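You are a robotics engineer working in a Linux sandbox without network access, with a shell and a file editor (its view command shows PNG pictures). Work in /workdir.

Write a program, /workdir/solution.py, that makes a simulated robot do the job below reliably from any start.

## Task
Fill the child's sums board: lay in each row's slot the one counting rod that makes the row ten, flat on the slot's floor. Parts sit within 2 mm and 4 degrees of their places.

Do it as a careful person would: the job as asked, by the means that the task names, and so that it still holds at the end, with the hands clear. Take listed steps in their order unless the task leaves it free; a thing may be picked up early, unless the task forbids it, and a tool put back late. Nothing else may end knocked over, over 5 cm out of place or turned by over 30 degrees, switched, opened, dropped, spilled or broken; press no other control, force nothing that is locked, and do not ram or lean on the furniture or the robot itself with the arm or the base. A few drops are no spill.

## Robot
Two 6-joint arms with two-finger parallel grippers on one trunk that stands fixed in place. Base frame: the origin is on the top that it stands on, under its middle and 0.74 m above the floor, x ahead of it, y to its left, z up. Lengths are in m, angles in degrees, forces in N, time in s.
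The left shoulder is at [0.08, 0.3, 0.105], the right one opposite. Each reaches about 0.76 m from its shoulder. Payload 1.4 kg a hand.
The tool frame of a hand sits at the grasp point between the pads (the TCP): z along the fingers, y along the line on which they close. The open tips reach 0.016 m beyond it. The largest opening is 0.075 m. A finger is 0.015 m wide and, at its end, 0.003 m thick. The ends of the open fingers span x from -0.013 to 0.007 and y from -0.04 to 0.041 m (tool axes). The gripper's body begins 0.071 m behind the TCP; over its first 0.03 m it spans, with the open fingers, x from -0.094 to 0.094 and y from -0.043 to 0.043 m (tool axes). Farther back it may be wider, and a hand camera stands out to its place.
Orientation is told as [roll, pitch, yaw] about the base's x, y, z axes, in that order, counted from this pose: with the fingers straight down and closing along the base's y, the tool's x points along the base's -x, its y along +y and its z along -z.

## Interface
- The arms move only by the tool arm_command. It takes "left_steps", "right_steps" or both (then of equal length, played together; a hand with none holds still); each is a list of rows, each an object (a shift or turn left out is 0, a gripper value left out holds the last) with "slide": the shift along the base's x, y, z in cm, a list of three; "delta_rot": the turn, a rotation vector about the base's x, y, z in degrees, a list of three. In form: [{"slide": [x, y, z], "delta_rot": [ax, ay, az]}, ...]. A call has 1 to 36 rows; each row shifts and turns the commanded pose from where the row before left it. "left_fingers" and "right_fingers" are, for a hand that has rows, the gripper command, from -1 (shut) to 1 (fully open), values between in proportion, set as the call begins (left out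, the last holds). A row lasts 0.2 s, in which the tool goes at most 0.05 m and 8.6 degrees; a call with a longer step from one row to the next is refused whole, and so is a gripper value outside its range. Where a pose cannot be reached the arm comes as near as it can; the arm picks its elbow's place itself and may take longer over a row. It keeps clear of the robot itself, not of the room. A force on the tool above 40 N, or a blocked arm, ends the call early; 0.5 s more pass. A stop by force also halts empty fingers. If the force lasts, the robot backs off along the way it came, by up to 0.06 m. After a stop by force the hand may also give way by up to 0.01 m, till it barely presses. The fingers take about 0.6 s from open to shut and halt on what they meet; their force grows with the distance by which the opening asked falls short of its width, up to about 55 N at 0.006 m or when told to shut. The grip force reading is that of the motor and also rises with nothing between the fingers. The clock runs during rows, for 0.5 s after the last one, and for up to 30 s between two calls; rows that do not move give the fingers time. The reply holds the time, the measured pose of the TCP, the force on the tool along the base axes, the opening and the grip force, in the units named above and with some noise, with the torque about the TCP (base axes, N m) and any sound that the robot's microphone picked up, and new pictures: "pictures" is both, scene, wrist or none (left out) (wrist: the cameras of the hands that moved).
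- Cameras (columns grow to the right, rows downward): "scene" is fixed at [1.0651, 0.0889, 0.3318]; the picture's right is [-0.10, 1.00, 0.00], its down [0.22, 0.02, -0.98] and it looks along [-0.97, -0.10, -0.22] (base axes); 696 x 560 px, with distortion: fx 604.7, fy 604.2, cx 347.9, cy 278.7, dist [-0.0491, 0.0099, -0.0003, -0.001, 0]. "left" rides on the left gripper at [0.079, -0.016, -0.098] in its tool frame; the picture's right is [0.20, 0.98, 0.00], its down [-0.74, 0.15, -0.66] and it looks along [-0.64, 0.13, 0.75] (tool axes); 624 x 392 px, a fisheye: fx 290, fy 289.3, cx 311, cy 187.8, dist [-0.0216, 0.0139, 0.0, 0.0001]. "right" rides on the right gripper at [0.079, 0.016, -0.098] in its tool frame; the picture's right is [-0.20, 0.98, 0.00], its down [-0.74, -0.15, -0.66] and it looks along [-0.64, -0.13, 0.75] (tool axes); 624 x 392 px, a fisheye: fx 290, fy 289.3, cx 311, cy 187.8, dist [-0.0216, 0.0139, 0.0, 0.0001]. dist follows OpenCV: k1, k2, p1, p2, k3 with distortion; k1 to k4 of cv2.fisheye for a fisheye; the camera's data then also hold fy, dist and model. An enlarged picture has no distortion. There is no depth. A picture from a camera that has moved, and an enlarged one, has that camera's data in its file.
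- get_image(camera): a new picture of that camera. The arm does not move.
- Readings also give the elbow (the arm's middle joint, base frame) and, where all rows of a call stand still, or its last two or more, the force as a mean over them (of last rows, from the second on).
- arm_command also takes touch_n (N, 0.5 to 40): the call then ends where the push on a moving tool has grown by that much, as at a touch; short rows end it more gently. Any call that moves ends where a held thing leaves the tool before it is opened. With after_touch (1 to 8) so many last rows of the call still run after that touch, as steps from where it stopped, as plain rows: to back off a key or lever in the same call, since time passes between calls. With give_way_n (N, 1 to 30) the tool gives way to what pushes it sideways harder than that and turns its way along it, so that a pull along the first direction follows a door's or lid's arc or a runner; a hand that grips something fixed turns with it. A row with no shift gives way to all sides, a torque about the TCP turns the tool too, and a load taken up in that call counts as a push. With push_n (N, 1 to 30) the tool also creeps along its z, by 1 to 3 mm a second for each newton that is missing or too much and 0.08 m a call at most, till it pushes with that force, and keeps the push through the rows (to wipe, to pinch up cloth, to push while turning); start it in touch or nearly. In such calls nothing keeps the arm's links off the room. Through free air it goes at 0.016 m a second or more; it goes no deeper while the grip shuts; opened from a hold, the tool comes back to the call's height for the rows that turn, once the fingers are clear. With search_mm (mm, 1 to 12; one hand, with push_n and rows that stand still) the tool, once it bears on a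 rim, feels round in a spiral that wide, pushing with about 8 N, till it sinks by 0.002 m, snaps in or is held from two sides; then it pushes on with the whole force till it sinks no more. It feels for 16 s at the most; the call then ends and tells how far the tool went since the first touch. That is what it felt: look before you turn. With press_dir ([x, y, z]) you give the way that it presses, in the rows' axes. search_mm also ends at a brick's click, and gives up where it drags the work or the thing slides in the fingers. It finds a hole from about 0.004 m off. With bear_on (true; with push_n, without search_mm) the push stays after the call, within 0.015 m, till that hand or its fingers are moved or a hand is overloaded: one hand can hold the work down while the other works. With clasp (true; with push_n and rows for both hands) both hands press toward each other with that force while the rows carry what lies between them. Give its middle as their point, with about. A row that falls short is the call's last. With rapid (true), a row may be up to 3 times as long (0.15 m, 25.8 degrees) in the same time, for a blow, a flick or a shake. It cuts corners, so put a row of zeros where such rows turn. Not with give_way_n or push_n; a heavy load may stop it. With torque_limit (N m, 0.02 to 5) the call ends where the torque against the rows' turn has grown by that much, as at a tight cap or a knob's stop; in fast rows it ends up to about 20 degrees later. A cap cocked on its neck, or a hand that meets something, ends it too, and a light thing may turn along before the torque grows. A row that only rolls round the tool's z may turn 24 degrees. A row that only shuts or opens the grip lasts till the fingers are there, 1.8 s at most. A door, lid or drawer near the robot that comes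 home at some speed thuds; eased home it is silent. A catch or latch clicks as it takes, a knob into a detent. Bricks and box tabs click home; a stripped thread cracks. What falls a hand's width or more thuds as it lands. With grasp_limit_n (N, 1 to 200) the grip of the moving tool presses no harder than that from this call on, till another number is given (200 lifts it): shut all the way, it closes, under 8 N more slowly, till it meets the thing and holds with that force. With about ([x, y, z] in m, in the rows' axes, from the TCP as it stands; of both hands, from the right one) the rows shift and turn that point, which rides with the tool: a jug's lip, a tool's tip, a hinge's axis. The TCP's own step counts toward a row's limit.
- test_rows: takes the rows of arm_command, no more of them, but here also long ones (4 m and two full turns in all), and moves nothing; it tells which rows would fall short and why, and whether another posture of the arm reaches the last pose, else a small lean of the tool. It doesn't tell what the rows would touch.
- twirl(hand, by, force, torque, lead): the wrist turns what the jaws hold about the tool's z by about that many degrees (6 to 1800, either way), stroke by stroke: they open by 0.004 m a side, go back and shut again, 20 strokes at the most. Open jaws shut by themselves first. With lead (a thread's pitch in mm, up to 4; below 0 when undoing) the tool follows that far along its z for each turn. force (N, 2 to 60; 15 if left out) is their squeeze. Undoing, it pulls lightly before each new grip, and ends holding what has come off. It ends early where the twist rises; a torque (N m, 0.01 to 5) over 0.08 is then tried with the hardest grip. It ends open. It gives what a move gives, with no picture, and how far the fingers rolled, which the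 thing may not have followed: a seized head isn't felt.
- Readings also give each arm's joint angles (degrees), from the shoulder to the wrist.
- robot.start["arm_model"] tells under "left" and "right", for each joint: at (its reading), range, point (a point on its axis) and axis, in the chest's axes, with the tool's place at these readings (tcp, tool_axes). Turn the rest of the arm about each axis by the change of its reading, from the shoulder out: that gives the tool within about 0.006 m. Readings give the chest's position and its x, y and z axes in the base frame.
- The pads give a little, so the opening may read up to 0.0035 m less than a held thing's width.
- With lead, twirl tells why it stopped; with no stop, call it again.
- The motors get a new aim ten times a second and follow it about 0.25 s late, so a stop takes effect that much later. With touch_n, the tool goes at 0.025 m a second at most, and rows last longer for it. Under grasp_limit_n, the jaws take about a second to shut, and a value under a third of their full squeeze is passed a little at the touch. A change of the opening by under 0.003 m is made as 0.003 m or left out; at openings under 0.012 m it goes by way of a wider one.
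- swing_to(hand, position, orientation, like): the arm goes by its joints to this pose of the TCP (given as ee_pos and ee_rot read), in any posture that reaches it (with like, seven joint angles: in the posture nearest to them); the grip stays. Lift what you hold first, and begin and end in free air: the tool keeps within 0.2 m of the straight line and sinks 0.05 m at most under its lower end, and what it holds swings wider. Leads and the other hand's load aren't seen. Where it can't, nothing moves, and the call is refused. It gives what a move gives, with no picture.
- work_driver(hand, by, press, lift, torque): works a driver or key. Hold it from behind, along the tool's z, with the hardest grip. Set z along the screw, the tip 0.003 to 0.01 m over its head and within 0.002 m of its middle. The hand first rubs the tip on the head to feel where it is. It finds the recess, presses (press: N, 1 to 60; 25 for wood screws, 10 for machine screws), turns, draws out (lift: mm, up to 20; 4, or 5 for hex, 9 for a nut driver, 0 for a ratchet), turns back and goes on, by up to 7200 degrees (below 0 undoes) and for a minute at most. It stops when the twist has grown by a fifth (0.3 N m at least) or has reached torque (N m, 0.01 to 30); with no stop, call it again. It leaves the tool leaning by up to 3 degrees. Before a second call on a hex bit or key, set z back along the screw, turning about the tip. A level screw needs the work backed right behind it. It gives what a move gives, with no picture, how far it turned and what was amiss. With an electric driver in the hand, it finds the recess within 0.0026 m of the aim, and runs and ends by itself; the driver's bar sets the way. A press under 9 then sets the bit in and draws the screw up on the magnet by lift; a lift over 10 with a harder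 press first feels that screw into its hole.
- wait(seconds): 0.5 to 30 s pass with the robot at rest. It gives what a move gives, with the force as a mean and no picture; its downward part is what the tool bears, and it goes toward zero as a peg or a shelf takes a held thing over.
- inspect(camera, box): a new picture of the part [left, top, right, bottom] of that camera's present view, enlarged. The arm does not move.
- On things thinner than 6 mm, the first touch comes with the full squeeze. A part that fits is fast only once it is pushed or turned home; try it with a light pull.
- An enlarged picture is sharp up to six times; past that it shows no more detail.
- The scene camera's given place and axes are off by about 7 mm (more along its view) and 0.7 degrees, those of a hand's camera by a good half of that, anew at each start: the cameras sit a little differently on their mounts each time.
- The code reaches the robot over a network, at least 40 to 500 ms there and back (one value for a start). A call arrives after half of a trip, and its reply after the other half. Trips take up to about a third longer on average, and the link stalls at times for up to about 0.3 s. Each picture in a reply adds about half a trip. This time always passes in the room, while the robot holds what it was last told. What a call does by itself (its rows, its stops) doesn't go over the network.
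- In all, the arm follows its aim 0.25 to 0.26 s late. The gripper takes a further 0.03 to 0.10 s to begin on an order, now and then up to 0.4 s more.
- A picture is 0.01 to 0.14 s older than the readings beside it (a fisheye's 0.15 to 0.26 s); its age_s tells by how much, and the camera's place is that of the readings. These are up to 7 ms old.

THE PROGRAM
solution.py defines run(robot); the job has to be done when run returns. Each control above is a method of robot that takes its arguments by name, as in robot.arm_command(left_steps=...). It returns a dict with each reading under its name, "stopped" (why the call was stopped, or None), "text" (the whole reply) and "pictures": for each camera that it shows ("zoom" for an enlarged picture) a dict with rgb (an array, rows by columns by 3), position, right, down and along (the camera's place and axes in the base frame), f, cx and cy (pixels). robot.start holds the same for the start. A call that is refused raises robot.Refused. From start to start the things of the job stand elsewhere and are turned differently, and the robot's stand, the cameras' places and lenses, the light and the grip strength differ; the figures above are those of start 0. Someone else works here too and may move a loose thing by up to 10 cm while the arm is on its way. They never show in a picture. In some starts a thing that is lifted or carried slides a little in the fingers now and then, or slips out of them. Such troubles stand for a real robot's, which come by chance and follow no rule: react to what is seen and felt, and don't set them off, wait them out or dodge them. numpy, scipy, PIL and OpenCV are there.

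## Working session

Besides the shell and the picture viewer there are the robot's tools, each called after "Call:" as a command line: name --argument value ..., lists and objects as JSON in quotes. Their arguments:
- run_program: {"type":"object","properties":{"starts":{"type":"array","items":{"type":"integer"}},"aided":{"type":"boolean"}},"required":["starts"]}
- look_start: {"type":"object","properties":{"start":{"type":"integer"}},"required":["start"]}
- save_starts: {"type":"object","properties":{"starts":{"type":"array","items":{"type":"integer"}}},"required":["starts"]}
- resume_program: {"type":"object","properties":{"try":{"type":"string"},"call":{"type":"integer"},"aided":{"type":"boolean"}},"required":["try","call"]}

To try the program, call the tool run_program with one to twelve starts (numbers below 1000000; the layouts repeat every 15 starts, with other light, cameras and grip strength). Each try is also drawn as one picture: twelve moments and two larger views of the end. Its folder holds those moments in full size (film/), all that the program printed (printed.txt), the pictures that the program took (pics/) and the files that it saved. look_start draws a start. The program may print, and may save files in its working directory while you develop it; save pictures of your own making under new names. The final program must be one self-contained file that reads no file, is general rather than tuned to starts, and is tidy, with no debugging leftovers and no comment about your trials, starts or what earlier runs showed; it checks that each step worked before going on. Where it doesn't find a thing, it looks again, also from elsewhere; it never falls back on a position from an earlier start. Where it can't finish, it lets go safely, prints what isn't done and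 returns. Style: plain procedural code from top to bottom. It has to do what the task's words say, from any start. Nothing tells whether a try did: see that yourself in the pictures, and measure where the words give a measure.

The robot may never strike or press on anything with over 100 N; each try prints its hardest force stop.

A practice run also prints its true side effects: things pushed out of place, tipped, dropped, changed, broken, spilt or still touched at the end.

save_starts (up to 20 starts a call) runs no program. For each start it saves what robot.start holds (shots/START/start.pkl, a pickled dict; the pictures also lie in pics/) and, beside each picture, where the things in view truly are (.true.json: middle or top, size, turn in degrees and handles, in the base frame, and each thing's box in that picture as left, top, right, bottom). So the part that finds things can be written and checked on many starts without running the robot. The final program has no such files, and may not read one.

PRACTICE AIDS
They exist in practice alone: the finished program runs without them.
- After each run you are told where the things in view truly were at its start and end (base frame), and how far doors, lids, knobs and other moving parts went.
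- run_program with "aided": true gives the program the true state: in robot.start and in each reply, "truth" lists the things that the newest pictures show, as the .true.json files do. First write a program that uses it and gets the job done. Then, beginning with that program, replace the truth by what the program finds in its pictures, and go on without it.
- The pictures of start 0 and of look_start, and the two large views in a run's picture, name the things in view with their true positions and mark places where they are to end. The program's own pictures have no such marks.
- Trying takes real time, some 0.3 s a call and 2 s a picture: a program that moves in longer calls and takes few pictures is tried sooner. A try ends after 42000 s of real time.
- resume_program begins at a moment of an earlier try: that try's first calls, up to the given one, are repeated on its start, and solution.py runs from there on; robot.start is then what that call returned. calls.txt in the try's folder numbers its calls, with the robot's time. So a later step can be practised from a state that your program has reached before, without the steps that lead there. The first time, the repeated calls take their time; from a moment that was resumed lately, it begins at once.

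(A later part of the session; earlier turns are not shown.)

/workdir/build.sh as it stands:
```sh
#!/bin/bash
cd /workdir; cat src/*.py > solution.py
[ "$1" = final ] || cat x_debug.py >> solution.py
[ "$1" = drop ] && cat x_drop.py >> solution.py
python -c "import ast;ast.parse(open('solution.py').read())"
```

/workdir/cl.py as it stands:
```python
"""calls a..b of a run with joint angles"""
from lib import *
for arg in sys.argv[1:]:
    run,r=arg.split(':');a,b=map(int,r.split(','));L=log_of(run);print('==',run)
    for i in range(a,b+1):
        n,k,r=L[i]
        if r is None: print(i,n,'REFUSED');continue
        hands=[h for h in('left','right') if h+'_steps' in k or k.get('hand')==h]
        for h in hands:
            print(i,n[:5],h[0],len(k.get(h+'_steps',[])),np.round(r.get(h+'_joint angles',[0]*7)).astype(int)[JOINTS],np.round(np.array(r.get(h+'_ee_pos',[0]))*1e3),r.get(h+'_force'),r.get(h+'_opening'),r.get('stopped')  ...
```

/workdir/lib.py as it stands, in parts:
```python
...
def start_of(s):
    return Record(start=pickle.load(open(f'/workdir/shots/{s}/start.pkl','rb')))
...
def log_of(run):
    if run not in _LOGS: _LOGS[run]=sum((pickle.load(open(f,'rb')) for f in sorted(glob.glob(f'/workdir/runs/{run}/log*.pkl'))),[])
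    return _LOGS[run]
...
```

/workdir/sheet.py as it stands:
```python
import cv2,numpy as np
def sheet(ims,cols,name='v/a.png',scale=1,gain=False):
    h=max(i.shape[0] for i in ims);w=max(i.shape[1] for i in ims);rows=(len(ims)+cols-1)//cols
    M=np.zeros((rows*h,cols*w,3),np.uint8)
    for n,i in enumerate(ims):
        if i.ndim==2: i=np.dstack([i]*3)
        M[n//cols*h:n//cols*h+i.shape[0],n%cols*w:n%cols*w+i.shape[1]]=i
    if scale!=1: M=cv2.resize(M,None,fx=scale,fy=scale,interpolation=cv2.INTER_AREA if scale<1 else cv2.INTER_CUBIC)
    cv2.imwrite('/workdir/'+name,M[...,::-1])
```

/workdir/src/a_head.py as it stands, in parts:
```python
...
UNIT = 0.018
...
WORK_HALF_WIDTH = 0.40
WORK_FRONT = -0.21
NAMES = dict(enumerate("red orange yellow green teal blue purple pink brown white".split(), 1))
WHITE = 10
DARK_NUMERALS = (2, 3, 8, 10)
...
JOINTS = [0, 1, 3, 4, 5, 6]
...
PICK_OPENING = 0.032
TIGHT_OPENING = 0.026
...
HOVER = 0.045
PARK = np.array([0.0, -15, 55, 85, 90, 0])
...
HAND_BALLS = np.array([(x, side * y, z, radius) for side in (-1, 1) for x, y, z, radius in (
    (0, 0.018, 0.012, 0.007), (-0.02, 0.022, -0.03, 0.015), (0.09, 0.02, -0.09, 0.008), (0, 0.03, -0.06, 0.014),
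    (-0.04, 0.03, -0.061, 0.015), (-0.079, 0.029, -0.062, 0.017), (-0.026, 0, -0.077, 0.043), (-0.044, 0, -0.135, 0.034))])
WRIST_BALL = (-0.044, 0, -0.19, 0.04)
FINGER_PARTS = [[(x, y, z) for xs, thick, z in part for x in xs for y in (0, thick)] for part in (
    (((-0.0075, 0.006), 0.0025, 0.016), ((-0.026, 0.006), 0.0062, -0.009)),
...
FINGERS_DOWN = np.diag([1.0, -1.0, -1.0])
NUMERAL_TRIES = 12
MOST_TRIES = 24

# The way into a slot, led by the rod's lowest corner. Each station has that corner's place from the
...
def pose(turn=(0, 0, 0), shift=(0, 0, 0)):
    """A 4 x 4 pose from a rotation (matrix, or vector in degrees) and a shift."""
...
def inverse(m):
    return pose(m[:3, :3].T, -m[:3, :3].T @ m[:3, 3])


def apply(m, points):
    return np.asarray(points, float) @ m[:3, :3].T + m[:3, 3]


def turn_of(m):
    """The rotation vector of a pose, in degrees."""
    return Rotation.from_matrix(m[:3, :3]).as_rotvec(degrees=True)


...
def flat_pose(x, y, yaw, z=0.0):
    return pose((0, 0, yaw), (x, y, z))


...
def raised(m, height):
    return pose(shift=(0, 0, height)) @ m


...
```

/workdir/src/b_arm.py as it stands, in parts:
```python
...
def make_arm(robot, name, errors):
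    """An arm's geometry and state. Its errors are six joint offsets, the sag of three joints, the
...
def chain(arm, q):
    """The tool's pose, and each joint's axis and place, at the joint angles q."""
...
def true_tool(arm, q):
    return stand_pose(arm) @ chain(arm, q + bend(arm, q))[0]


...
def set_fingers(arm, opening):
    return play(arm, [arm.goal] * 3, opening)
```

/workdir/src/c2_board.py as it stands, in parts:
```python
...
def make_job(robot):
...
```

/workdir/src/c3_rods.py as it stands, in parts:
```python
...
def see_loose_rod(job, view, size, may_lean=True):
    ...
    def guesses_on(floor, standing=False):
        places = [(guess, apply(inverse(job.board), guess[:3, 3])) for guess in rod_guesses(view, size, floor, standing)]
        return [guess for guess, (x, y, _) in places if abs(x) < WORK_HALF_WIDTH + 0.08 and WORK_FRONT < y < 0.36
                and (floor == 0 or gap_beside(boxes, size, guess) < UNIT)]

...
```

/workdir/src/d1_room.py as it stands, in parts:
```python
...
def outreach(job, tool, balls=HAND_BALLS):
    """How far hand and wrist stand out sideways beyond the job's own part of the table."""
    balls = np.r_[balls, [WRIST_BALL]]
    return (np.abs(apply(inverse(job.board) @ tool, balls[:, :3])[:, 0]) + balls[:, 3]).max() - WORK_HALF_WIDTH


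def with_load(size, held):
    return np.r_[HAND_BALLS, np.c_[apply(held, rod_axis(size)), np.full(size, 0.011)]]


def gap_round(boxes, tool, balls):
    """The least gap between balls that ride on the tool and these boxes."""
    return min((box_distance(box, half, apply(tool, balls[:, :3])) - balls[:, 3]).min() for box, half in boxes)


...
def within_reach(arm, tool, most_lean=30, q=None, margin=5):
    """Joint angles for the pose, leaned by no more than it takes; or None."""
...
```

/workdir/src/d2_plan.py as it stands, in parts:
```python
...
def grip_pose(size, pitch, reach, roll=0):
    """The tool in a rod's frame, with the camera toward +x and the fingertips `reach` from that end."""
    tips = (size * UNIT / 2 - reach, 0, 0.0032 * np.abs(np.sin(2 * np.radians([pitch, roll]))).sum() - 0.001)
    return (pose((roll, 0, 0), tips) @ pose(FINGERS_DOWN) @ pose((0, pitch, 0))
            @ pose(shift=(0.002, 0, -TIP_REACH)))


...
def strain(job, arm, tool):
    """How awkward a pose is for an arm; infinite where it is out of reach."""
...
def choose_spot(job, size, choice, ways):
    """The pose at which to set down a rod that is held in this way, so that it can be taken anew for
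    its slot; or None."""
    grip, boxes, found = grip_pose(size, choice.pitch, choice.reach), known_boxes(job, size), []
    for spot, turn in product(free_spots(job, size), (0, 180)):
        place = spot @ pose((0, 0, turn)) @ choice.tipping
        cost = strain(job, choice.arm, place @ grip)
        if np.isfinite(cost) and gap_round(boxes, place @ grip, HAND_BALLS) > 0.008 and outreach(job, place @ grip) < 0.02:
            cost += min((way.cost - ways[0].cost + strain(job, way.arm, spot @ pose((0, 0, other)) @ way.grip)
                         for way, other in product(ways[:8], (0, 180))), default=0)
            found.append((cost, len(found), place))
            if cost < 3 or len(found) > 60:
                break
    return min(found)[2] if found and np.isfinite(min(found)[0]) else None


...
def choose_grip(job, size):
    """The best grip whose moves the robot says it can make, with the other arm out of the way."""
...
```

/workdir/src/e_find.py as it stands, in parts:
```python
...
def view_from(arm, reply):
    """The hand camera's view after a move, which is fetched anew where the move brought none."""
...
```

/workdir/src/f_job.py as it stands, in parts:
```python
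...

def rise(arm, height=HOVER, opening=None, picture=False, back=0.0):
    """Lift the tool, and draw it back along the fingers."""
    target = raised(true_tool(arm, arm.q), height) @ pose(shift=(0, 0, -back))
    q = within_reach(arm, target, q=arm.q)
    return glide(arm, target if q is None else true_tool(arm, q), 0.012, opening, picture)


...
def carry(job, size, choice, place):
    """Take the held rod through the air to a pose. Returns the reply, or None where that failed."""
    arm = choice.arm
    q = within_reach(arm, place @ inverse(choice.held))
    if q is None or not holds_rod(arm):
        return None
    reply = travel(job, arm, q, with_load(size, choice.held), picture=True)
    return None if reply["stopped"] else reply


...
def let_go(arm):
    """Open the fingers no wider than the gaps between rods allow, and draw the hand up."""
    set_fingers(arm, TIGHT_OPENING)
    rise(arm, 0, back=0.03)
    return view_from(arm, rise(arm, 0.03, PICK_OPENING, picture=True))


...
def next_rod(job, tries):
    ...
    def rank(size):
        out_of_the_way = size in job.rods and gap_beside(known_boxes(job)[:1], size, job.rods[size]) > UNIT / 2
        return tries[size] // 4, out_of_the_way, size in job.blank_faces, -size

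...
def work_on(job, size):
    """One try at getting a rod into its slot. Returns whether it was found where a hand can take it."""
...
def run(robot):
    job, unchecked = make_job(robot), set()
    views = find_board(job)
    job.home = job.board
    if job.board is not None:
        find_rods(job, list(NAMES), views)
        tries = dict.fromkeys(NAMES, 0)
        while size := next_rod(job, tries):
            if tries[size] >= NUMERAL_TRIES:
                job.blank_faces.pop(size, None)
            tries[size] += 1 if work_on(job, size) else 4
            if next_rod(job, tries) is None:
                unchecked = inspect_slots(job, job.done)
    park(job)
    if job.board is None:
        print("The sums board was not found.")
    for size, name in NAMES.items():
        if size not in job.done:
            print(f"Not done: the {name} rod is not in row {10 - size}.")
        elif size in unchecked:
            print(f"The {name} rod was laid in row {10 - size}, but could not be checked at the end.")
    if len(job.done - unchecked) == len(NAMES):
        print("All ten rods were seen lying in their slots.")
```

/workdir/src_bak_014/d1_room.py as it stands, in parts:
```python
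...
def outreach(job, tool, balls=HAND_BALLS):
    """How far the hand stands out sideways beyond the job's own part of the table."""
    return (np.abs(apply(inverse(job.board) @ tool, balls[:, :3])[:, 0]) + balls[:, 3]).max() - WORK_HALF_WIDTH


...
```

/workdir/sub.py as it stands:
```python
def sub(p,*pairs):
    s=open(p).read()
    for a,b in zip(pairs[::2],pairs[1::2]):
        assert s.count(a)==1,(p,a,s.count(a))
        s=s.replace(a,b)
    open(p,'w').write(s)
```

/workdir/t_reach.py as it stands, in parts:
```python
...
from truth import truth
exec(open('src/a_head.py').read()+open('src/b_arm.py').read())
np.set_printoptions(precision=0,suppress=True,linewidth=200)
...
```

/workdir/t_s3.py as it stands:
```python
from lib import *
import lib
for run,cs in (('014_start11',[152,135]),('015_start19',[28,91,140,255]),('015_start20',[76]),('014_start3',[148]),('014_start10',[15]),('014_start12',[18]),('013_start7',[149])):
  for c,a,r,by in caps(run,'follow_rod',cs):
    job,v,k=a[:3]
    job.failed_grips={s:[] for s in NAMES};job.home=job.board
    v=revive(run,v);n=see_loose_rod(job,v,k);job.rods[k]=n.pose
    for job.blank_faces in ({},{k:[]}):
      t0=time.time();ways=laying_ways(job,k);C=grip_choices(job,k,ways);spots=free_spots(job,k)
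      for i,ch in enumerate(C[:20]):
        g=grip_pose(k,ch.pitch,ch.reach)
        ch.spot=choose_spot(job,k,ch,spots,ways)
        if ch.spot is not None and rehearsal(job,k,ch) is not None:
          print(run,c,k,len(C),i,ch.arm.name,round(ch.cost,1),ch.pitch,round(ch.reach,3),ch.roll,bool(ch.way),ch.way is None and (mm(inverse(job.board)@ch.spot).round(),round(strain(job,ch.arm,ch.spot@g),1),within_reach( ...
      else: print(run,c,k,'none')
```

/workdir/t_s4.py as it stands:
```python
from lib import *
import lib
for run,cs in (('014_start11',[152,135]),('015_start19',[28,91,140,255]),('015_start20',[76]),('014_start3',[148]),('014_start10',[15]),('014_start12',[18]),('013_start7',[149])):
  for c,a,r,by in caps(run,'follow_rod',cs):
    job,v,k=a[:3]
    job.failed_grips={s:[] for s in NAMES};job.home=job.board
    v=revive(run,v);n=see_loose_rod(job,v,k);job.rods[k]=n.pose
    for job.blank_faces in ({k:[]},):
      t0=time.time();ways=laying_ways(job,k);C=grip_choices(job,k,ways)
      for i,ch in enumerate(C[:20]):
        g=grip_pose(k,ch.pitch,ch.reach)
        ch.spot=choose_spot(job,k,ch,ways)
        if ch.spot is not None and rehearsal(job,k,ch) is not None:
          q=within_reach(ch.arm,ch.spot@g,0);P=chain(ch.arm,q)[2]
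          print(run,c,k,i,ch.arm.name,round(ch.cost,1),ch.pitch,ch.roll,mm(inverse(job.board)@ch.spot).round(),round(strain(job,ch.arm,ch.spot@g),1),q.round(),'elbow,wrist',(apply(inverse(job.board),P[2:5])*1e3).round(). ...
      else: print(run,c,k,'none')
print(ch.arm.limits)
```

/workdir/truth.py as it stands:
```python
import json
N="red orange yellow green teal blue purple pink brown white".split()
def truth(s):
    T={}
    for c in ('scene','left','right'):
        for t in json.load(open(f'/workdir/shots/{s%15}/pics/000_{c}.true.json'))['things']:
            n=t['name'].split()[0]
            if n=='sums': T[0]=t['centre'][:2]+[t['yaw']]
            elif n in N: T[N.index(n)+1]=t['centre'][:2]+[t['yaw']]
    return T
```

View /workdir/v/a.png

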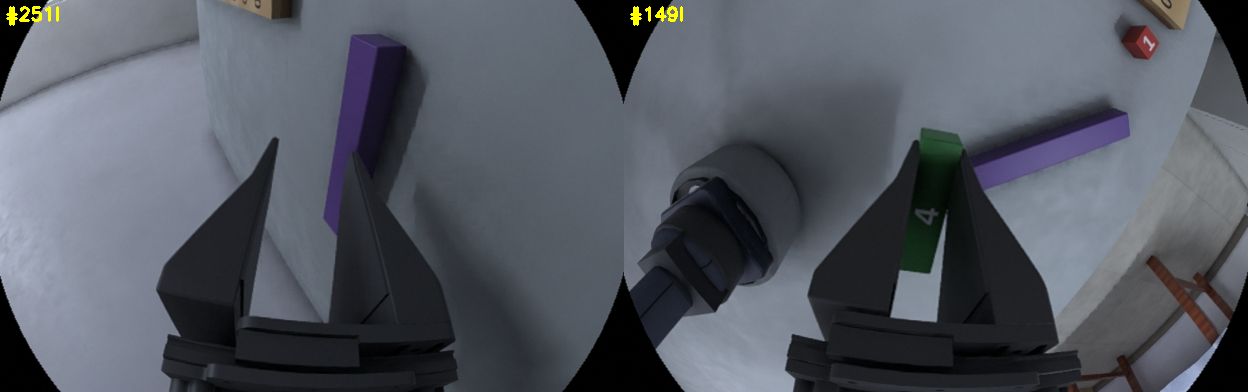

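```bash
cd /workdir && python - <<'E'
from sub import sub
sub('src/a_head.py', "WRIST_BALL = (-0.044, 0, -0.19, 0.04)\n", "", "WORK_FRONT = -0.21\n","WORK_FRONT = -0.21\nWORK_BACK = 0.34\n",
"NUMERAL_TRIES = 12\nMOST_TRIES = 24\n","TRIES_IN_A_ROW = 6\nNUMERAL_TRIES = 14\nMOST_TRIES = 30\n")
sub('src/c3_rods.py',"WORK_FRONT < y < 0.36","WORK_FRONT < y < WORK_BACK + 0.03")
sub('src/d1_room.py', '''    """How far hand and wrist stand out sideways beyond the job's own part of the table."""
    balls = np.r_[balls, [WRIST_BALL]]
''','''    """How far the hand stands out sideways beyond the job's own part of the table."""
''',
'''def with_load(''','''def wrist_room(job, tool):
    """How far the wrist stays within the job's part of the table and from the robot's pole and bases,
    as seen from above, with the hand drawn back a little."""
    wrist = apply(tool, (-0.044, 0, -0.21))
    x, y, _ = apply(inverse(job.board), wrist)
    posts = np.array([(0, 0)] + [arm.base for arm in job.arms])
    return min(WORK_HALF_WIDTH - abs(x), WORK_BACK - y, np.linalg.norm(posts - wrist[:2], axis=1).min() - 0.11) - 0.04


def with_load(''')
sub('src/d2_plan.py','''        cost = strain(job, choice.arm, place @ grip)
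        if np.isfinite(cost) and gap_round(boxes, place @ grip, HAND_BALLS) > 0.008 and outreach(job, place @ grip) < 0.02:
''','''        clear = gap_round(boxes, place @ grip, HAND_BALLS) > 0.008 and wrist_room(job, place @ grip) > 0
        cost = strain(job, choice.arm, place @ grip) if clear else np.inf
        if np.isfinite(cost):
''')
sub('src/f_job.py','''def rise(arm, height=HOVER, opening=None, picture=False, back=0.0):
    """Lift the tool, and draw it back along the fingers."""
    target = raised(true_tool(arm, arm.q), height) @ pose(shift=(0, 0, -back))
''','''def rise(arm, height=HOVER, aside=(0, 0), opening=None, picture=False):
    target = pose(shift=(*aside, height)) @ true_tool(arm, arm.q)
''',
'''    """Open the fingers no wider than the gaps between rods allow, and draw the hand up."""
    set_fingers(arm, TIGHT_OPENING)
    rise(arm, 0, back=0.03)
    return view_from(arm, rise(arm, 0.03, PICK_OPENING, picture=True))
''','''    """Open the fingers no wider than the gaps between rods allow, draw them back and lift the hand.
    Where one finger is under the rod, they go out level so as not to lift it."""
    set_fingers(arm, TIGHT_OPENING)
    tool = true_tool(arm, arm.q)
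    back = -0.03 * tool[:3, 2]
    rise(arm, back[2] if abs(tool[2, 1]) < 0.7 else 0.001, back[:2])
    return view_from(arm, rise(arm, 0.03, opening=PICK_OPENING, picture=True))
''',
"    q = within_reach(arm, place @ inverse(choice.held))\n","    q = within_reach(arm, place @ inverse(choice.held), margin=3)\n",
"tries[size] // 4,","tries[size] // TRIES_IN_A_ROW,","work_on(job, size) else 4","work_on(job, size) else TRIES_IN_A_ROW")
E
OMP_NUM_THREADS=1 python t_s4.py; cat replay.py; cat > /tmp/a.py <<'E'
import sys;sys.path.insert(0,'/workdir')
from lib import *
for run,h,i in (('016_start21','right',192),('016_start22','left',116)):
    L=log_of(run);st=L[0][2];st=dict(st,pictures={k:dict(p,rgb=cv2.imdecode(p['rgb'],1)) for k,p in st['pictures'].items()})
    arm=make_arm(Record(start=st),h,np.zeros(17))
    q=np.array(L[i][2][h+'_joint angles'])[JOINTS];t,_,P=chain(arm,q);print(i,(P[3:6]*1e3).round().tolist(),apply(inverse(t),P[3:6]).round(3).tolist(),apply(t,(-0.044,0,-0.21)),arm.base)
E
python /tmp/a.py
```

```text
014_start11 135 2 0 left 7.0 0 0 [-45. -45.  82. 318. -70.  12.] 0.0 [ 21.  39.  98.  74. 142.  31.] elbow,wrist [[230, 49, 311], [164, -153, 173], [166, -149, 89]] 3.0
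014_start11 152 2 0 left 26.3 -58 0 [  0. -31.  -0. 233. -70.  17.] 0.0 [  2.   9. 115.  57.  63. -92.] elbow,wrist [[288, 163, 366], [292, -73, 276], [293, -110, 201]] 2.1
015_start19 28 10 0 left 7.3 -8 0 [ -0. -87. 157. 270. 218.  12.] 2.3 [-43.  43.  90.  82. 142.  42.] elbow,wrist [[99, 153, 297], [286, 37, 174], [278, 42, 90]] 3.6
015_start19 91 8 0 left 9.6 0 8 [-28. -67. 121. 262. 192.  12.] 0.0 [-36.  21. 126.  25. 147. -14.] elbow,wrist [[17, 185, 352], [162, 70, 180], [201, 39, 113]] 3.1
015_start19 140 7 0 left 7.3 0 0 [ -55.   23.  -41. -322.   28.   12.] 1.9 [ 75.  -3. 167. -40. 102. -82.] elbow,wrist [[-75, 253, 369], [-184, 190, 150], [-256, 149, 141]] 4.5
015_start19 255 3 0 left 7.2 0 0 [-28. -67. 121. 202. 132.  12.] 0.0 [-21.  29. 113.  54. 147.  15.] elbow,wrist [[17, 135, 336], [134, -24, 179], [144, -38, 97]] 1.3
015_start20 76 9 0 left 7.3 -8 0 [ -58.   -0.   -0. -270.  -88.   12.] 0.0 [ 76.  51.  75.  17. 141. -37.] elbow,wrist [[2, 146, 272], [-226, 91, 179], [-300, 73, 144]] 4.5
014_start3 148 1 0 left 7.0 0 0 [-28. -67. 121. 232. 162.  12.] 0.0 [ -7.  22. 122.  39. 147.   3.] elbow,wrist [[33, 161, 349], [156, 15, 184], [179, -12, 108]] 1.3
014_start10 15 10 none
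014_start12 18 10 none
013_start7 149 1 0 right 7.2 0 0 [ -45.  -45.   82.  258. -100.   12.] 0.0 [50. 54. 74. -2. 60. 74.] elbow,wrist [[-132, 25, 261], [56, -107, 157], [124, -155, 146]] 2.0
[[-148.  173.]
 [ -88.  118.]
 [   2.  175.]
 [ -88.   88.]
 [   2.  178.]
 [-118.  118.]]
import pickle,glob,cv2,numpy as np,copy,sys
def unpack(r):
    r=dict(r);r['pictures']={k:dict(p,rgb=cv2.imdecode(p['rgb'],1)) for k,p in r['pictures'].items()};return r
class Stop(BaseException): pass
class Fake:
    class Refused(Exception): pass
    def __init__(s,L,upto): s.L=L;s.i=0;s.start=unpack(L[0][2]);s.upto=upto
    def __getattr__(s,n):
        def f(**k):
            s.i+=1
            if s.i>=len(s.L) or s.i>s.upto: raise Stop
            if s.L[s.i][0]!=n: print('DIVERGED',s.i,n,s.L[s.i][0]);raise Stop
            if s.L[s.i][2] is None: raise s.Refused('x')
            return unpack(s.L[s.i][2])
        return f
def replay(d,names=(),upto=1e9):
    """captured calls [(name,call,args before,result,caller)] of the run's own solution; pictures are left out (see cap())"""
    d=sorted(glob.glob(f'/workdir/runs/{d}'))[-1];G={'_OFFLINE':1};exec(open(d+'/solution.py').read(),G);C=[]
    L=sum((pickle.load(open(f,'rb')) for f in sorted(glob.glob(d+'/log*.pkl'))),[])
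    mv=G['make_view']
    def make_view(p,arm=None):
        v=mv(p,arm);v.call=len(G['_LOG'])-1;v.hand=arm and arm.name;return v
    G['make_view']=make_view
    def snap(x):
        R=G['Record']
        if isinstance(x,R): return R(**{k:(None if k in('robot','open_view','rgb','clear','lens') else snap(v)) for k,v in vars(x).items()})
        if isinstance(x,(list,tuple)): return type(x)(snap(v) for v in x)
        if isinstance(x,dict): return {k:snap(v) for k,v in x.items()}
        return copy.copy(x) if isinstance(x,(np.ndarray,set)) else x
    def wrapf(n):
        f=G[n]
        def g(*a,**k):
            b=snap(a);fr=sys._getframe(1)
            while fr.f_code.co_name=='g': fr=fr.f_back
            r=f(*a,**k);C.append((n,len(G['_LOG'])-1,b,snap(r),fr.f_code.co_name));return r
        G[n]=g
    for n in names: wrapf(n)
    try: G['run'](Fake(L,upto))
    except Stop: pass
    return G,C,L
ALL='see_loose_rod,see_held_rod,board_in,is_seated,calibrate,follow_rod'
if __name__=='__main__':
    for r in sys.argv[1:]:
        G,C,L=replay(r,ALL.split(','));pickle.dump(C,open(f'/workdir/caps/{r}.pkl','wb'));print(r,len(C))
192 [[162.0, 130.0, 170.0], [181.0, 211.0, 158.0], [200.0, 206.0, 109.0]] [[-0.084, 0.013, -0.227], [-0.032, 0.037, -0.166], [-0.044, 0.0, -0.131]] [0.14 0.17 0.15] [ 0.06 -0.3 ]
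116 [[136.0, -201.0, 193.0], [145.0, -262.0, 136.0], [168.0, -227.0, 103.0]] [[-0.023, 0.055, -0.211], [-0.081, 0.014, -0.166], [-0.044, 0.0, -0.131]] [ 0.1  -0.22  0.15] [0.06 0.3 ]
```

```bash
cd /workdir && python - <<'E'
from sub import sub
sub('src/d1_room.py','def wrist_room(job, tool):','def wrist_room(job, arm, tool):',
'''    posts = np.array([(0, 0)] + [arm.base for arm in job.arms])
    return min(WORK_HALF_WIDTH - abs(x), WORK_BACK - y, np.linalg.norm(posts - wrist[:2], axis=1).min() - 0.11) - 0.04
''','''    bases = [np.linalg.norm(wrist[:2] - other.base) - (0.13 if other is arm else 0.19) for other in job.arms]
    return min(WORK_HALF_WIDTH - abs(x), WORK_BACK - y, np.linalg.norm(wrist[:2]) - 0.1, *bases) - 0.04
''')
sub('src/d2_plan.py','wrist_room(job, place','wrist_room(job, choice.arm, place')
E
OMP_NUM_THREADS=1 python t_s4.py | cut -c1-130; sed -i 's/;spots=free_spots(job,k)//; s/choose_spot(job,k,ch,spots,ways)/choose_spot(job,k,ch,ways)/' t_s3.py; OMP_NUM_THREADS=1 python t_s3.py | cut -c1-200 | awk 'NR%2==1'; cat t_plan.py
```

```text
014_start11 135 2 0 left 7.0 0 0 [-45. -45.  82. 318. -70.  12.] 0.0 [ 21.  39.  98.  74. 142.  31.] elbow,wrist [[230, 49, 311], 
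014_start11 152 2 0 left 26.3 -58 0 [  0. -31.  -0. 233. -70.  17.] 0.0 [  2.   9. 115.  57.  63. -92.] elbow,wrist [[288, 163, 36
015_start19 28 10 0 left 7.3 -8 0 [ -0. -87. 157. 270. 218.  12.] 2.3 [-43.  43.  90.  82. 142.  42.] elbow,wrist [[99, 153, 297],
015_start19 91 8 0 left 9.6 0 8 [-28. -67. 121. 262. 192.  12.] 0.0 [-36.  21. 126.  25. 147. -14.] elbow,wrist [[17, 185, 352], [
015_start19 140 7 0 left 7.3 0 0 [ -55.   23.  -41. -322.   -2.   12.] 0.9 [ 68.   1. 164. -41.  96. -86.] elbow,wrist [[-90, 241,
015_start19 255 3 0 left 7.2 0 0 [-28. -67. 121. 202. 132.  12.] 0.0 [-21.  29. 113.  54. 147.  15.] elbow,wrist [[17, 135, 336], 
015_start20 76 9 none
014_start3 148 1 0 left 7.0 0 0 [-28. -67. 121. 232. 162.  12.] 0.0 [ -7.  22. 122.  39. 147.   3.] elbow,wrist [[33, 161, 349], [
014_start10 15 10 none
014_start12 18 10 none
013_start7 149 1 0 right 7.2 0 0 [ -45.  -45.   82.  258. -100.   12.] 0.0 [50. 54. 74. -2. 60. 74.] elbow,wrist [[-132, 25, 261],
[[-148.  173.]
 [ -88.  118.]
 [   2.  175.]
 [ -88.   88.]
 [   2.  178.]
 [-118.  118.]]
014_start11 135 2 480 0 left 0.0 0 0.018 0 True False 1.8
014_start11 152 2 118 0 left 26.3 -58 0.012 0 False (array([  0., -31.,  -0., 233., -70.,  17.]), 0.0, array([  2.,   9., 115.,  57.,  63., -92.])) 1.8
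015_start19 28 10 430 0 left 0.7 -8 0.055 0 True False 2.1
015_start19 91 8 329 0 left 2.6 0 0.055 8 True False 2.1
015_start19 140 7 643 0 left 0.3 0 0.055 0 True False 2.8
015_start19 255 3 549 0 left 0.2 0 0.027 0 True False 1.1
015_start20 76 9 798 0 left 3.0 8 0.055 0 True False 4.0
014_start3 148 1 400 0 left 10.0 0 0.009 0 True False 1.4
014_start10 15 10 565 0 right 5.5 16 0.055 0 True False 4.4
014_start12 18 10 610 0 right 7.6 8 0.055 0 True False 5.0
013_start7 149 1 308 0 left 6.3 -8 0.009 0 True False 1.7
from lib import *
class R:
    class Refused(Exception): pass
    def __init__(s,st): s.start=st
import lib
lib.park=lambda *a,**k:None;lib.set_fingers=lambda *a:None;lib.can_do=lambda *a:True
for s in map(int,sys.argv[1:]):
    job=make_job(R(start_of(s).start));T=truth(s);job.board=flat_pose(*T[0]);job.rods={k:flat_pose(*T[k],UNIT/2) for k in NAMES};t=time.time();o=[]
    for a in job.arms: a.q=PARK.copy()
    for k in range(10,0,-1):
        c=choose_grip(job,k)
        if c is None: o.append(f'{k}:NONE');continue
        if c.cost>7:
            q=solve(c.arm,job.rods[k]@c.taking)
            o.append(f"{k}:{c.arm.name[0]} c{c.cost:.0f} p{c.pitch} r{c.roll} e{c.reach*1e3:.0f} room{robot_room(job,c.arm,q)*1e3:.0f} "+(f'lay{c.way.cost:.0f}' if c.way else 'MOVE'))
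        if c.way is None:
            job.rods[k]=c.spot;c=choose_grip(job,k);o.append(f'-> {c.arm.name[0]} c{c.cost:.0f}')
        del job.rods[k];job.done.add(k)
    print(s,f'{time.time()-t:.0f}s','; '.join(o))
```

```bash
cd /workdir && cat > t_s6.py <<'E'
from lib import *
class R:
    class Refused(Exception): pass
    def __init__(s,st): s.start=st
import lib
lib.park=lambda *a,**k:None;lib.set_fingers=lambda *a:None;lib.can_do=lambda *a:True
for s in map(int,sys.argv[1:]):
    job=make_job(R(start_of(s).start));T=truth(s);job.home=job.board=flat_pose(*T[0]);t=time.time();o=[]
    for a in job.arms: a.q=PARK.copy()
    for k in (10,9,7,5,3,1):
        job.rods={k:flat_pose(*T[k],UNIT/2)};job.done=set(NAMES)-{k};job.blank_faces={k:[]}
        for n in range(3):
            c=choose_grip(job,k)
            if c is None: o.append(f'{k}:NONE');break
            if abs(turn_of(c.tipping)[0])>1:
                q=within_reach(c.arm,c.spot@grip_pose(k,c.pitch,c.reach),0)
                o.append(f"{k}:{'M'*n}{c.arm.name[0]} {q.round().astype(int)[[0,2,3,4]].tolist()}");break
            job.rods[k]=c.spot
        else: o.append(f'{k}:NEVER')
    print(s,f'{time.time()-t:.0f}s','; '.join(o),flush=True)
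E
export OMP_NUM_THREADS=1; python t_s6.py 0 1 2 3 4 5 6 7 > /tmp/o1 & python t_s6.py 8 9 10 11 12 13 14 > /tmp/o2; wait; cat /tmp/o1 /tmp/o2
```

```text
0 26s 10:r [59, 55, 5, 66]; 9:l [69, 94, -15, 108]; 7:r [51, 65, 3, 59]; 5:r [49, 57, 8, 58]; 3:r [52, 73, -4, 68]; 1:r [50, 62, 5, 59]
1 13s 10:l [-30, 96, 81, 139]; 9:l [-30, 94, 82, 139]; 7:l [-32, 88, 83, 140]; 5:l [-30, 95, 81, 139]; 3:l [-30, 95, 81, 139]; 1:l [-30, 95, 81, 139]
2 15s 10:l [55, 156, -39, 67]; 9:l [60, 163, -41, 71]; 7:l [74, 159, -42, 106]; 5:l [60, 153, -40, 71]; 3:l [60, 153, -40, 71]; 1:l [60, 153, -40, 71]
3 16s 10:l [-15, 141, 22, 148]; 9:l [-15, 139, 23, 148]; 7:l [-19, 102, 70, 145]; 5:r [44, 100, 62, 34]; 3:l [-15, 133, 25, 148]; 1:l [-15, 133, 25, 148]
4 14s 10:l [-39, 143, 15, 147]; 9:l [-38, 141, 16, 147]; 7:l [-38, 136, 18, 148]; 5:l [-21, 114, 51, 147]; 3:l [-21, 114, 51, 147]; 1:l [65, 163, -26, 130]
5 23s 10:r [55, 60, 4, 61]; 9:l [12, 120, 52, 146]; 7:r [53, 52, 9, 60]; 5:r [52, 49, 11, 59]; 3:l [11, 113, 53, 147]; 1:l [11, 113, 53, 147]
6 27s 10:r [62, 63, 1, 66]; 9:l [70, 104, -19, 111]; 7:r [57, 43, 12, 62]; 5:r [63, 87, -12, 105]; 3:r [54, 79, -11, 75]; 1:l [72, 109, -21, 112]
7 26s 10:r [68, 87, -10, 112]; 9:l [38, 144, 11, 146]; 7:r [51, 75, -2, 60]; 5:l [33, 95, 73, 143]; 3:l [39, 138, 14, 146]; 1:r [50, 73, -1, 60]
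8 14s 10:l [52, 156, -37, 62]; 9:l [53, 157, -38, 63]; 7:l [-17, 98, 77, 141]; 5:l [-17, 96, 77, 142]; 3:l [59, 160, -40, 68]; 1:l [59, 160, -40, 68]
9 18s 10:l [-18, 115, 60, 145]; 9:l [-19, 163, -18, 137]; 7:l [-33, 130, 32, 148]; 5:r [45, 82, 74, 33]; 3:l [-33, 124, 34, 148]; 1:l [69, 135, -35, 100]
10 28s 10:r [68, 97, -16, 109]; 9:l [44, 138, 28, 148]; 7:l [57, 157, 0, 147]; 5:r [47, 88, -5, 55]; 3:r [52, 88, -11, 65]; 1:r [47, 88, -5, 55]
11 27s 10:r [52, 89, -9, 59]; 9:l [22, 107, 70, 142]; 7:r [50, 83, -5, 57]; 5:l [51, 161, -11, 143]; 3:l [20, 96, 72, 143]; 1:r [49, 80, -3, 57]
12 26s 10:r [68, 92, -12, 115]; 9:l [42, 143, 12, 146]; 7:r [50, 85, -8, 62]; 5:l [36, 94, 74, 143]; 3:l [29, 85, 80, 142]; 1:r [49, 83, -7, 62]
13 14s 10:l [-31, 119, 56, 146]; 9:l [-31, 117, 56, 146]; 7:l [-31, 162, -19, 136]; 5:r [53, 86, 77, 34]; 3:l [-28, 157, -15, 138]; 1:l [-30, 160, -18, 137]
14 24s 10:r [50, 121, -25, 63]; 9:l [37, 92, 83, 138]; 7:r [42, 109, -16, 57]; 5:l [53, 163, -29, 127]; 3:l [53, 163, -29, 127]; 1:r [46, 115, -21, 60]
```

```bash
cd /workdir && ./build.sh drop
```

```text
(no output)
```

Call:
run_program --starts '[24,25,26,28]' --aided true

```text
start 24: the program ran to its end; ended at 1523 s after 486 calls; force stops 0; side effects: none; picture: runs/017_start24/film.png
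truly, at the start (base frame, m): sums board middle [0.303, 0.212, 0.008], turned 78.0 degrees; red counting rod middle [0.126, 0.08, 0.009], turned 57.0 degrees; orange counting rod middle [0.487, 0.349, 0.009], turned 56.0 degrees; yellow counting rod middle [0.131, 0.438, 0.009], turned 42.0 degrees; green counting rod middle [0.365, -0.059, 0.009], turned 105.0 degrees; teal counting rod middle [0.012, 0.139, 0.009], turned 50.0 degrees; blue counting rod middle [0.313, 0.435, 0.009], turned 72.0 degrees; purple counting rod middle [0.157, -0.037, 0.009], turned 90.0 degrees; pink counting rod middle [0.457, 0.434, 0.009], turned 85.0 degrees; brown counting rod middle [0.274, 0.498, 0.009], turned 76.0 degrees; white counting rod middle [0.269, -0.09, 0.009], turned 76.0 degrees; clamp leaflet middle [0.123, 0.43, -0.247], turned 75.0 degrees
truly, at the end (base frame, m): sums board middle [0.295, 0.213, 0.008], turned 79.0 degrees; red counting rod middle [0.177, 0.314, 0.018], turned 168.0 degrees; orange counting rod middle [0.205, 0.299, 0.018], turned -101.0 degrees; yellow counting rod middle [0.233, 0.284, 0.018], turned 79.0 degrees; green counting rod middle [0.26, 0.269, 0.018], turned 79.0 degrees; teal counting rod middle [0.288, 0.255, 0.018], turned 79.0 degrees; blue counting rod middle [0.316, 0.239, 0.018], turned 79.0 degrees; purple counting rod middle [0.344, 0.225, 0.018], turned 79.0 degrees; pink counting rod middle [0.371, 0.21, 0.018], turned 79.0 degrees; brown counting rod middle [0.399, 0.195, 0.018], turned -101.0 degrees; white counting rod middle [0.426, 0.18, 0.018], turned -101.0 degrees
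All ten rods were seen lying in their slots.
88 events

start 25: the program ran to its end; ended at 1223 s after 399 calls; force stops 0; side effects: none; picture: runs/017_start25/film.png
truly, at the start (base frame, m): sums board middle [0.247, -0.017, 0.008], turned 90.0 degrees; red counting rod middle [0.322, -0.2, 0.009], turned 102.0 degrees; orange counting rod middle [0.285, 0.168, 0.009], turned 87.0 degrees; yellow counting rod middle [0.024, 0.148, 0.009], turned 107.0 degrees; green counting rod middle [0.375, -0.198, 0.009], turned 98.0 degrees; teal counting rod middle [0.227, -0.316, 0.009], turned 85.0 degrees; blue counting rod middle [0.242, 0.207, 0.009], turned 88.0 degrees; purple counting rod middle [0.14, -0.236, 0.009], turned 88.0 degrees; pink counting rod middle [0.372, 0.234, 0.009], turned 110.0 degrees; brown counting rod middle [0.164, 0.221, 0.009], turned 77.0 degrees; white counting rod middle [0.302, -0.328, 0.009], turned 89.0 degrees
truly, at the end (base frame, m): sums board middle [0.247, -0.016, 0.008], turned 90.0 degrees; red counting rod middle [0.112, 0.06, 0.018], turned 90.0 degrees; orange counting rod middle [0.143, 0.051, 0.018], turned 90.0 degrees; yellow counting rod middle [0.173, 0.042, 0.018], turned -90.0 degrees; green counting rod middle [0.203, 0.032, 0.018], turned 90.0 degrees; teal counting rod middle [0.232, 0.023, 0.018], turned 90.0 degrees; blue counting rod middle [0.263, 0.014, 0.018], turned 90.0 degrees; purple counting rod middle [0.293, 0.005, 0.018], turned 90.0 degrees; pink counting rod middle [0.323, -0.005, 0.018], turned 90.0 degrees; brown counting rod middle [0.352, -0.014, 0.018], turned 90.0 degrees; white counting rod middle [0.382, -0.024, 0.018], turned 90.0 degrees
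All ten rods were seen lying in their slots.
66 events

start 26: the program ran to its end; ended at 1023 s after 299 calls; force stops 0; side effects: none; picture: runs/017_start26/film.png
truly, at the start (base frame, m): sums board middle [0.276, 0.011, 0.008], turned 89.0 degrees; red counting rod middle [0.236, -0.157, 0.009], turned 108.0 degrees; orange counting rod middle [0.34, 0.221, 0.009], turned 63.0 degrees; yellow counting rod middle [0.046, 0.149, 0.009], turned 50.0 degrees; green counting rod middle [0.385, -0.183, 0.009], turned 65.0 degrees; teal counting rod middle [0.112, -0.192, 0.009], turned 94.0 degrees; blue counting rod middle [0.282, 0.242, 0.009], turned 88.0 degrees; purple counting rod middle [0.225, -0.267, 0.009], turned 99.0 degrees; pink counting rod middle [0.393, 0.229, 0.009], turned 91.0 degrees; brown counting rod middle [0.227, 0.256, 0.009], turned 77.0 degrees; white counting rod middle [0.298, -0.264, 0.009], turned 87.0 degrees
truly, at the end (base frame, m): sums board middle [0.276, 0.011, 0.008], turned 89.0 degrees; red counting rod middle [0.142, 0.089, 0.018], turned -1.0 degrees; orange counting rod middle [0.172, 0.08, 0.018], turned 89.0 degrees; yellow counting rod middle [0.202, 0.07, 0.018], turned 89.0 degrees; green counting rod middle [0.232, 0.06, 0.018], turned 89.0 degrees; teal counting rod middle [0.262, 0.051, 0.018], turned 89.0 degrees; blue counting rod middle [0.292, 0.041, 0.018], turned 89.0 degrees; purple counting rod middle [0.322, 0.031, 0.018], turned 89.0 degrees; pink counting rod middle [0.352, 0.022, 0.018], turned 89.0 degrees; brown counting rod middle [0.381, 0.013, 0.018], turned 89.0 degrees; white counting rod middle [0.411, 0.003, 0.018], turned 89.0 degrees
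All ten rods were seen lying in their slots.
42 events

start 28: the program ran to its end; ended at 2367 s after 870 calls; force stops 0; side effects: none; picture: runs/017_start28/film.png
truly, at the start (base frame, m): sums board middle [0.302, 0.295, 0.008], turned 89.0 degrees; red counting rod middle [0.26, 0.108, 0.009], turned 78.0 degrees; orange counting rod middle [0.391, 0.485, 0.009], turned 57.0 degrees; yellow counting rod middle [0.093, 0.456, 0.009], turned 81.0 degrees; green counting rod middle [0.362, 0.052, 0.009], turned 58.0 degrees; teal counting rod middle [0.056, 0.123, 0.009], turned 106.0 degrees; blue counting rod middle [0.335, 0.561, 0.009], turned 82.0 degrees; purple counting rod middle [0.205, 0.06, 0.009], turned 76.0 degrees; pink counting rod middle [0.461, 0.547, 0.009], turned 76.0 degrees; brown counting rod middle [0.255, 0.557, 0.009], turned 88.0 degrees; white counting rod middle [0.294, 0.008, 0.009], turned 90.0 degrees; clamp leaflet middle [0.103, 0.509, -0.247], turned 82.0 degrees
truly, at the end (base frame, m): sums board middle [0.299, 0.293, 0.008], turned 90.0 degrees; red counting rod middle [0.224, 0.332, 0.018], turned -2.0 degrees; orange counting rod middle [0.195, 0.36, 0.018], turned 88.0 degrees; yellow counting rod middle [0.223, 0.363, 0.031], turned 82.0 degrees; green counting rod middle [0.254, 0.341, 0.018], turned 90.0 degrees; teal counting rod middle [0.284, 0.333, 0.018], turned 90.0 degrees; blue counting rod middle [0.314, 0.323, 0.018], turned 89.0 degrees; purple counting rod middle [0.344, 0.314, 0.018], turned 90.0 degrees; pink counting rod middle [0.374, 0.304, 0.018], turned 90.0 degrees; brown counting rod middle [0.404, 0.296, 0.018], turned 90.0 degrees; white counting rod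 middle [0.434, 0.286, 0.018], turned 90.0 degrees
Not done: the red rod is not in row 9.
Not done: the yellow rod is not in row 7.
203 events
```

```bash
cd /workdir; python ev.py '017_start2[456]' | sed 's/ns[0-9]*#[0-9]* //g; s/\.0\b//g; s/follow #[0-9]* [0-9]* moved set_down; set_down [0-9]* #[0-9]* True;/sd/' | cut -c1-230
```

```text
===== 017_start24
board #8 6 [311.9, 204, 76.3]; find #12 [1, 2, 3, 4, 5, 6, 7, 8, 9, 10] missing [] fingers [5, 3]; 
10#14 l c-0.2 p0 r0 x55 DROP[-203,-70,17 y-14 t174] 
10#30 r c9.5 p-24 r0 x55 SHIFT tip [-58, 0] [-240, 8] 0; follow #31 10 moved take_rod; NOT TAKEN 10 #31 False; 
10#32 r c10.1 p-24 r0 x55 SHIFT tip [-58, 0] [-240, 8] 0; follow #33 10 moved take_rod; NOT TAKEN 10 #33 False; 
10#34 r c10.2 p-24 r0 x55 SHIFT tip [-58, 0] [-240, 8] 0; sd 
9#47 l c-0.1 p0 r0 x55 DROP 
8#61 l c-0.1 p0 r0 x55 DROP 
8#75 l c0.2 p-8 r0 x55 g NOT SEATED 8 #88 lay_rod; 
6#121 l c1.3 p0 r0 x54 g OK ? ? ? ? 
4#153 l c2.4 p-8 r0 x25 follow #154 4 moved take_rod; NOT TAKEN 4 #154 False; 
3#168 l c2.6 p16 r0 x27 DROP 
2#183 l c0.8 p-8 r0 x18 DROP follow #197 2 UNSEEN set_down; set_down 2 #197 False; 
2#197 NO GRIP find #198 [2] missing [] fingers [5, 3]; 
2#200 l c7 p0 r0 x18 SHIFT tip [-58, 0] [322, 222] 0; sd 
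1#212 l c2.4 p16 r0 x9 DROP[281,109,9 y-2 t90] follow #224 1 UNSEEN set_down; set_down 1 #224 False; 
1#224 NO GRIP find #226 [1] missing [] fingers [5, 3]; 
1#228 l c7 p0 r0 x9 SHIFT tip [-58, 0] [288, 110] 0; sd 
10#240 l c7.1 p0 r0 x55 SHIFT tip [58, 0] [240, 62] 1; sd 
10#252 l c7 p0 r0 x55 SHIFT tip [58, 0] [240, 62] 2; sd 
9#263 l c7 p0 r0 x55 SHIFT tip [-58, 0] [-262, 28] 0; sd 
9#276 l c7 p0 r0 x55 SHIFT tip [58, 0] [-258, 20] 1; sd 
9#289 l c7 p0 r0 x55 SHIFT tip [58, 0] [-258, 20] 2; sd 
9#300 l c10.5 p0 r0 x55 g g NOT SEATED 9 #313 lay_rod; 
3#316 l c13.8 p0 r8 x27 SHIFT tip [-58, 0] [-292, -32] 0; sd 
3#328 l c7 p0 r0 x27 SHIFT tip [58, 0] [-202, 72] 1; sd 
3#340 l c7 p0 r0 x27 SHIFT tip [58, 0] [-202, 72] 2; sd 
2#364 l c8.7 p0 r0 x6 SHIFT tip [-58, 0] [-292, -32] 1; sd 
2#377 l c7 p0 r0 x18 SHIFT tip [58, 0] [-202, 72] 2; sd 
1#405 l c7 p0 r0 x9 SHIFT tip [-58, 0] [-292, -32] 1; sd 
1#417 l c7 p0 r0 x9 SHIFT tip [58, 0] [-202, 72] 2; sd 
1#430 l c7 p0 r0 x9 SHIFT tip [-58, 0] [-292, -32] 3; sd 
1#442 l c12 p0 r0 x9 SHIFT tip [-58, 0] [-292, -32] 4; sd 
1#470 l c2.1 p0 r0 x9 g OK END #486 t 1523.1 cpu 187.9;
===== 017_start25
board #8 6 [242.9, -20.8, 88]; find #19 [1, 2, 3, 4, 5, 6, 7, 8, 9, 10] missing [] fingers [5, 5]; 
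8#52 l c0 p0 r0 x55 SLIP#57[253,-123,9 y24 t0] 
7#77 r c12 p8 r-16 x55 DROP[-160,-50,19 y-22 t86] 
7#93 r c9.1 p0 r0 x40 SHIFT tip [-58, 0] [318, -100] 0; sd 
5#122 r c0.5 p0 r0 x45 DROP[35,25,25 y-6 t90] 
5#136 r c7.1 p-8 r0 x45 SHIFT tip [-58, 0] [258, -100] 0; follow #139 5 moved reach_down; reach_down failed #139; NOT TAKEN 5 #141 False; ? 
5#144 l c7.9 p-8 r0 x45 SHIFT tip [-58, 0] [258, -100] 0; sd 
4#156 r c0 p0 r0 x36 DROP[-105,-81,25 y24 t0] follow #169 4 UNSEEN set_down; set_down 4 #169 False; 
4#169 NO GRIP find #170 [4] missing [] fingers [5, 5]; 
4#172 r c13.1 p-8 r8 x12 SHIFT tip [-58, 0] [-188, 12] 0; follow #173 4 moved take_rod; NOT TAKEN 4 #173 False; 
3#187 r c6.1 p-16 r0 x27 DROP[83,93,25 y32 t90] 
3#203 l c7.1 p0 r0 x27 SHIFT tip [-58, 0] [-228, -130] 0; follow #214 3 UNSEEN set_down; set_down 3 #214 False; 
3#214 NO GRIP find #217 [3] missing [] fingers [5, 5]; 
3#219 r c7 p0 r0 x27 SHIFT tip [-58, 0] [228, 20] 1; sd 
7#259 l c7 p0 r0 x55 SHIFT tip [-58, 0] [-228, -100] 1; follow #270 7 UNSEEN set_down; set_down 7 #270 False; 
7#270 NO GRIP find #273 [7] missing [] fingers [5, 5]; 
7#275 r c8 p-8 r0 x55 SHIFT tip [-58, 0] [-218, -18] 2; sd 
7#286 r c13.5 p-8 r0 x55 SHIFT tip [-58, 0] [-218, -18] 3; slid #291 [0, -8.8, 0, 1.3, 0, -8.8]; sd 
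7#297 r c13.4 p-8 r0 x55 SHIFT tip [-58, 0] [-218, -18] 4; sd 
5#309 l c7 p0 r0 x45 SHIFT tip [-58, 0] [262, -92] 1; sd 
5#320 l c7 p0 r0 x45 SHIFT tip [-58, 0] [262, -92] 2; sd 
3#344 l c8.2 p0 r0 x42 SHIFT tip [-58, 0] [318, -100] 2; sd 
7#369 r c12.8 p0 r0 x55 SHIFT tip [-58, 0] [228, -100] 5; sd 
7#381 l c10.1 p0 r0 x55 g OK END #399 t 1222.7 cpu 192.5;
===== 017_start26
board #8 6 [272.2, 2.4, 87.3]; find #13 [1, 2, 3, 4, 5, 6, 7, 8, 9, 10] missing [] fingers [5, 5]; 
9#33 l c0 p0 r0 x55 g g g g g OK 
6#81 l c0 p0 r0 x54 DROP[156,-10,19 y13 t88] 
6#95 l c7.1 p-8 r0 x54 SHIFT tip [-58, 0] [258, -100] 0; follow #96 6 moved take_rod; NOT TAKEN 6 #96 False; 
6#97 l c8.1 p0 r0 x54 SHIFT tip [-58, 0] [318, -100] 0; follow #98 6 moved take_rod; NOT TAKEN 6 #98 False; 
6#99 l c8.4 p0 r0 x54 SHIFT tip [-58, 0] [318, -100] 0; sd 
4#127 r c0.1 p0 r0 x36 DROP[5,-15,24 y-2 t17] 
3#155 l c5.4 p0 r8 x27 DROP[103,207,9 y-29 t90] follow #168 3 UNSEEN set_down; set_down 3 #168 False; 
3#168 NO GRIP find #170 [3] missing [] fingers [5, 5]; 
3#172 l c8.9 p-8 r0 x27 SHIFT tip [-58, 0] [258, -100] 0; sd 
1#213 r c-0.1 p0 r0 x9 DROP[-29,77,25 y53 t90] 
1#228 l c9.6 p0 r0 x9 SHIFT tip [-58, 0] [-318, -100] 0; sd 
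6#259 l c7 p0 r0 x54 SHIFT tip [-58, 0] [318, -70] 1; sd 
6#270 l c7 p0 r0 x54 SHIFT tip [-58, 0] [318, -70] 2; sd 
6#281 l c10 p0 r0 x54 g OK END #299 t 1023.2 cpu 116.2;
```

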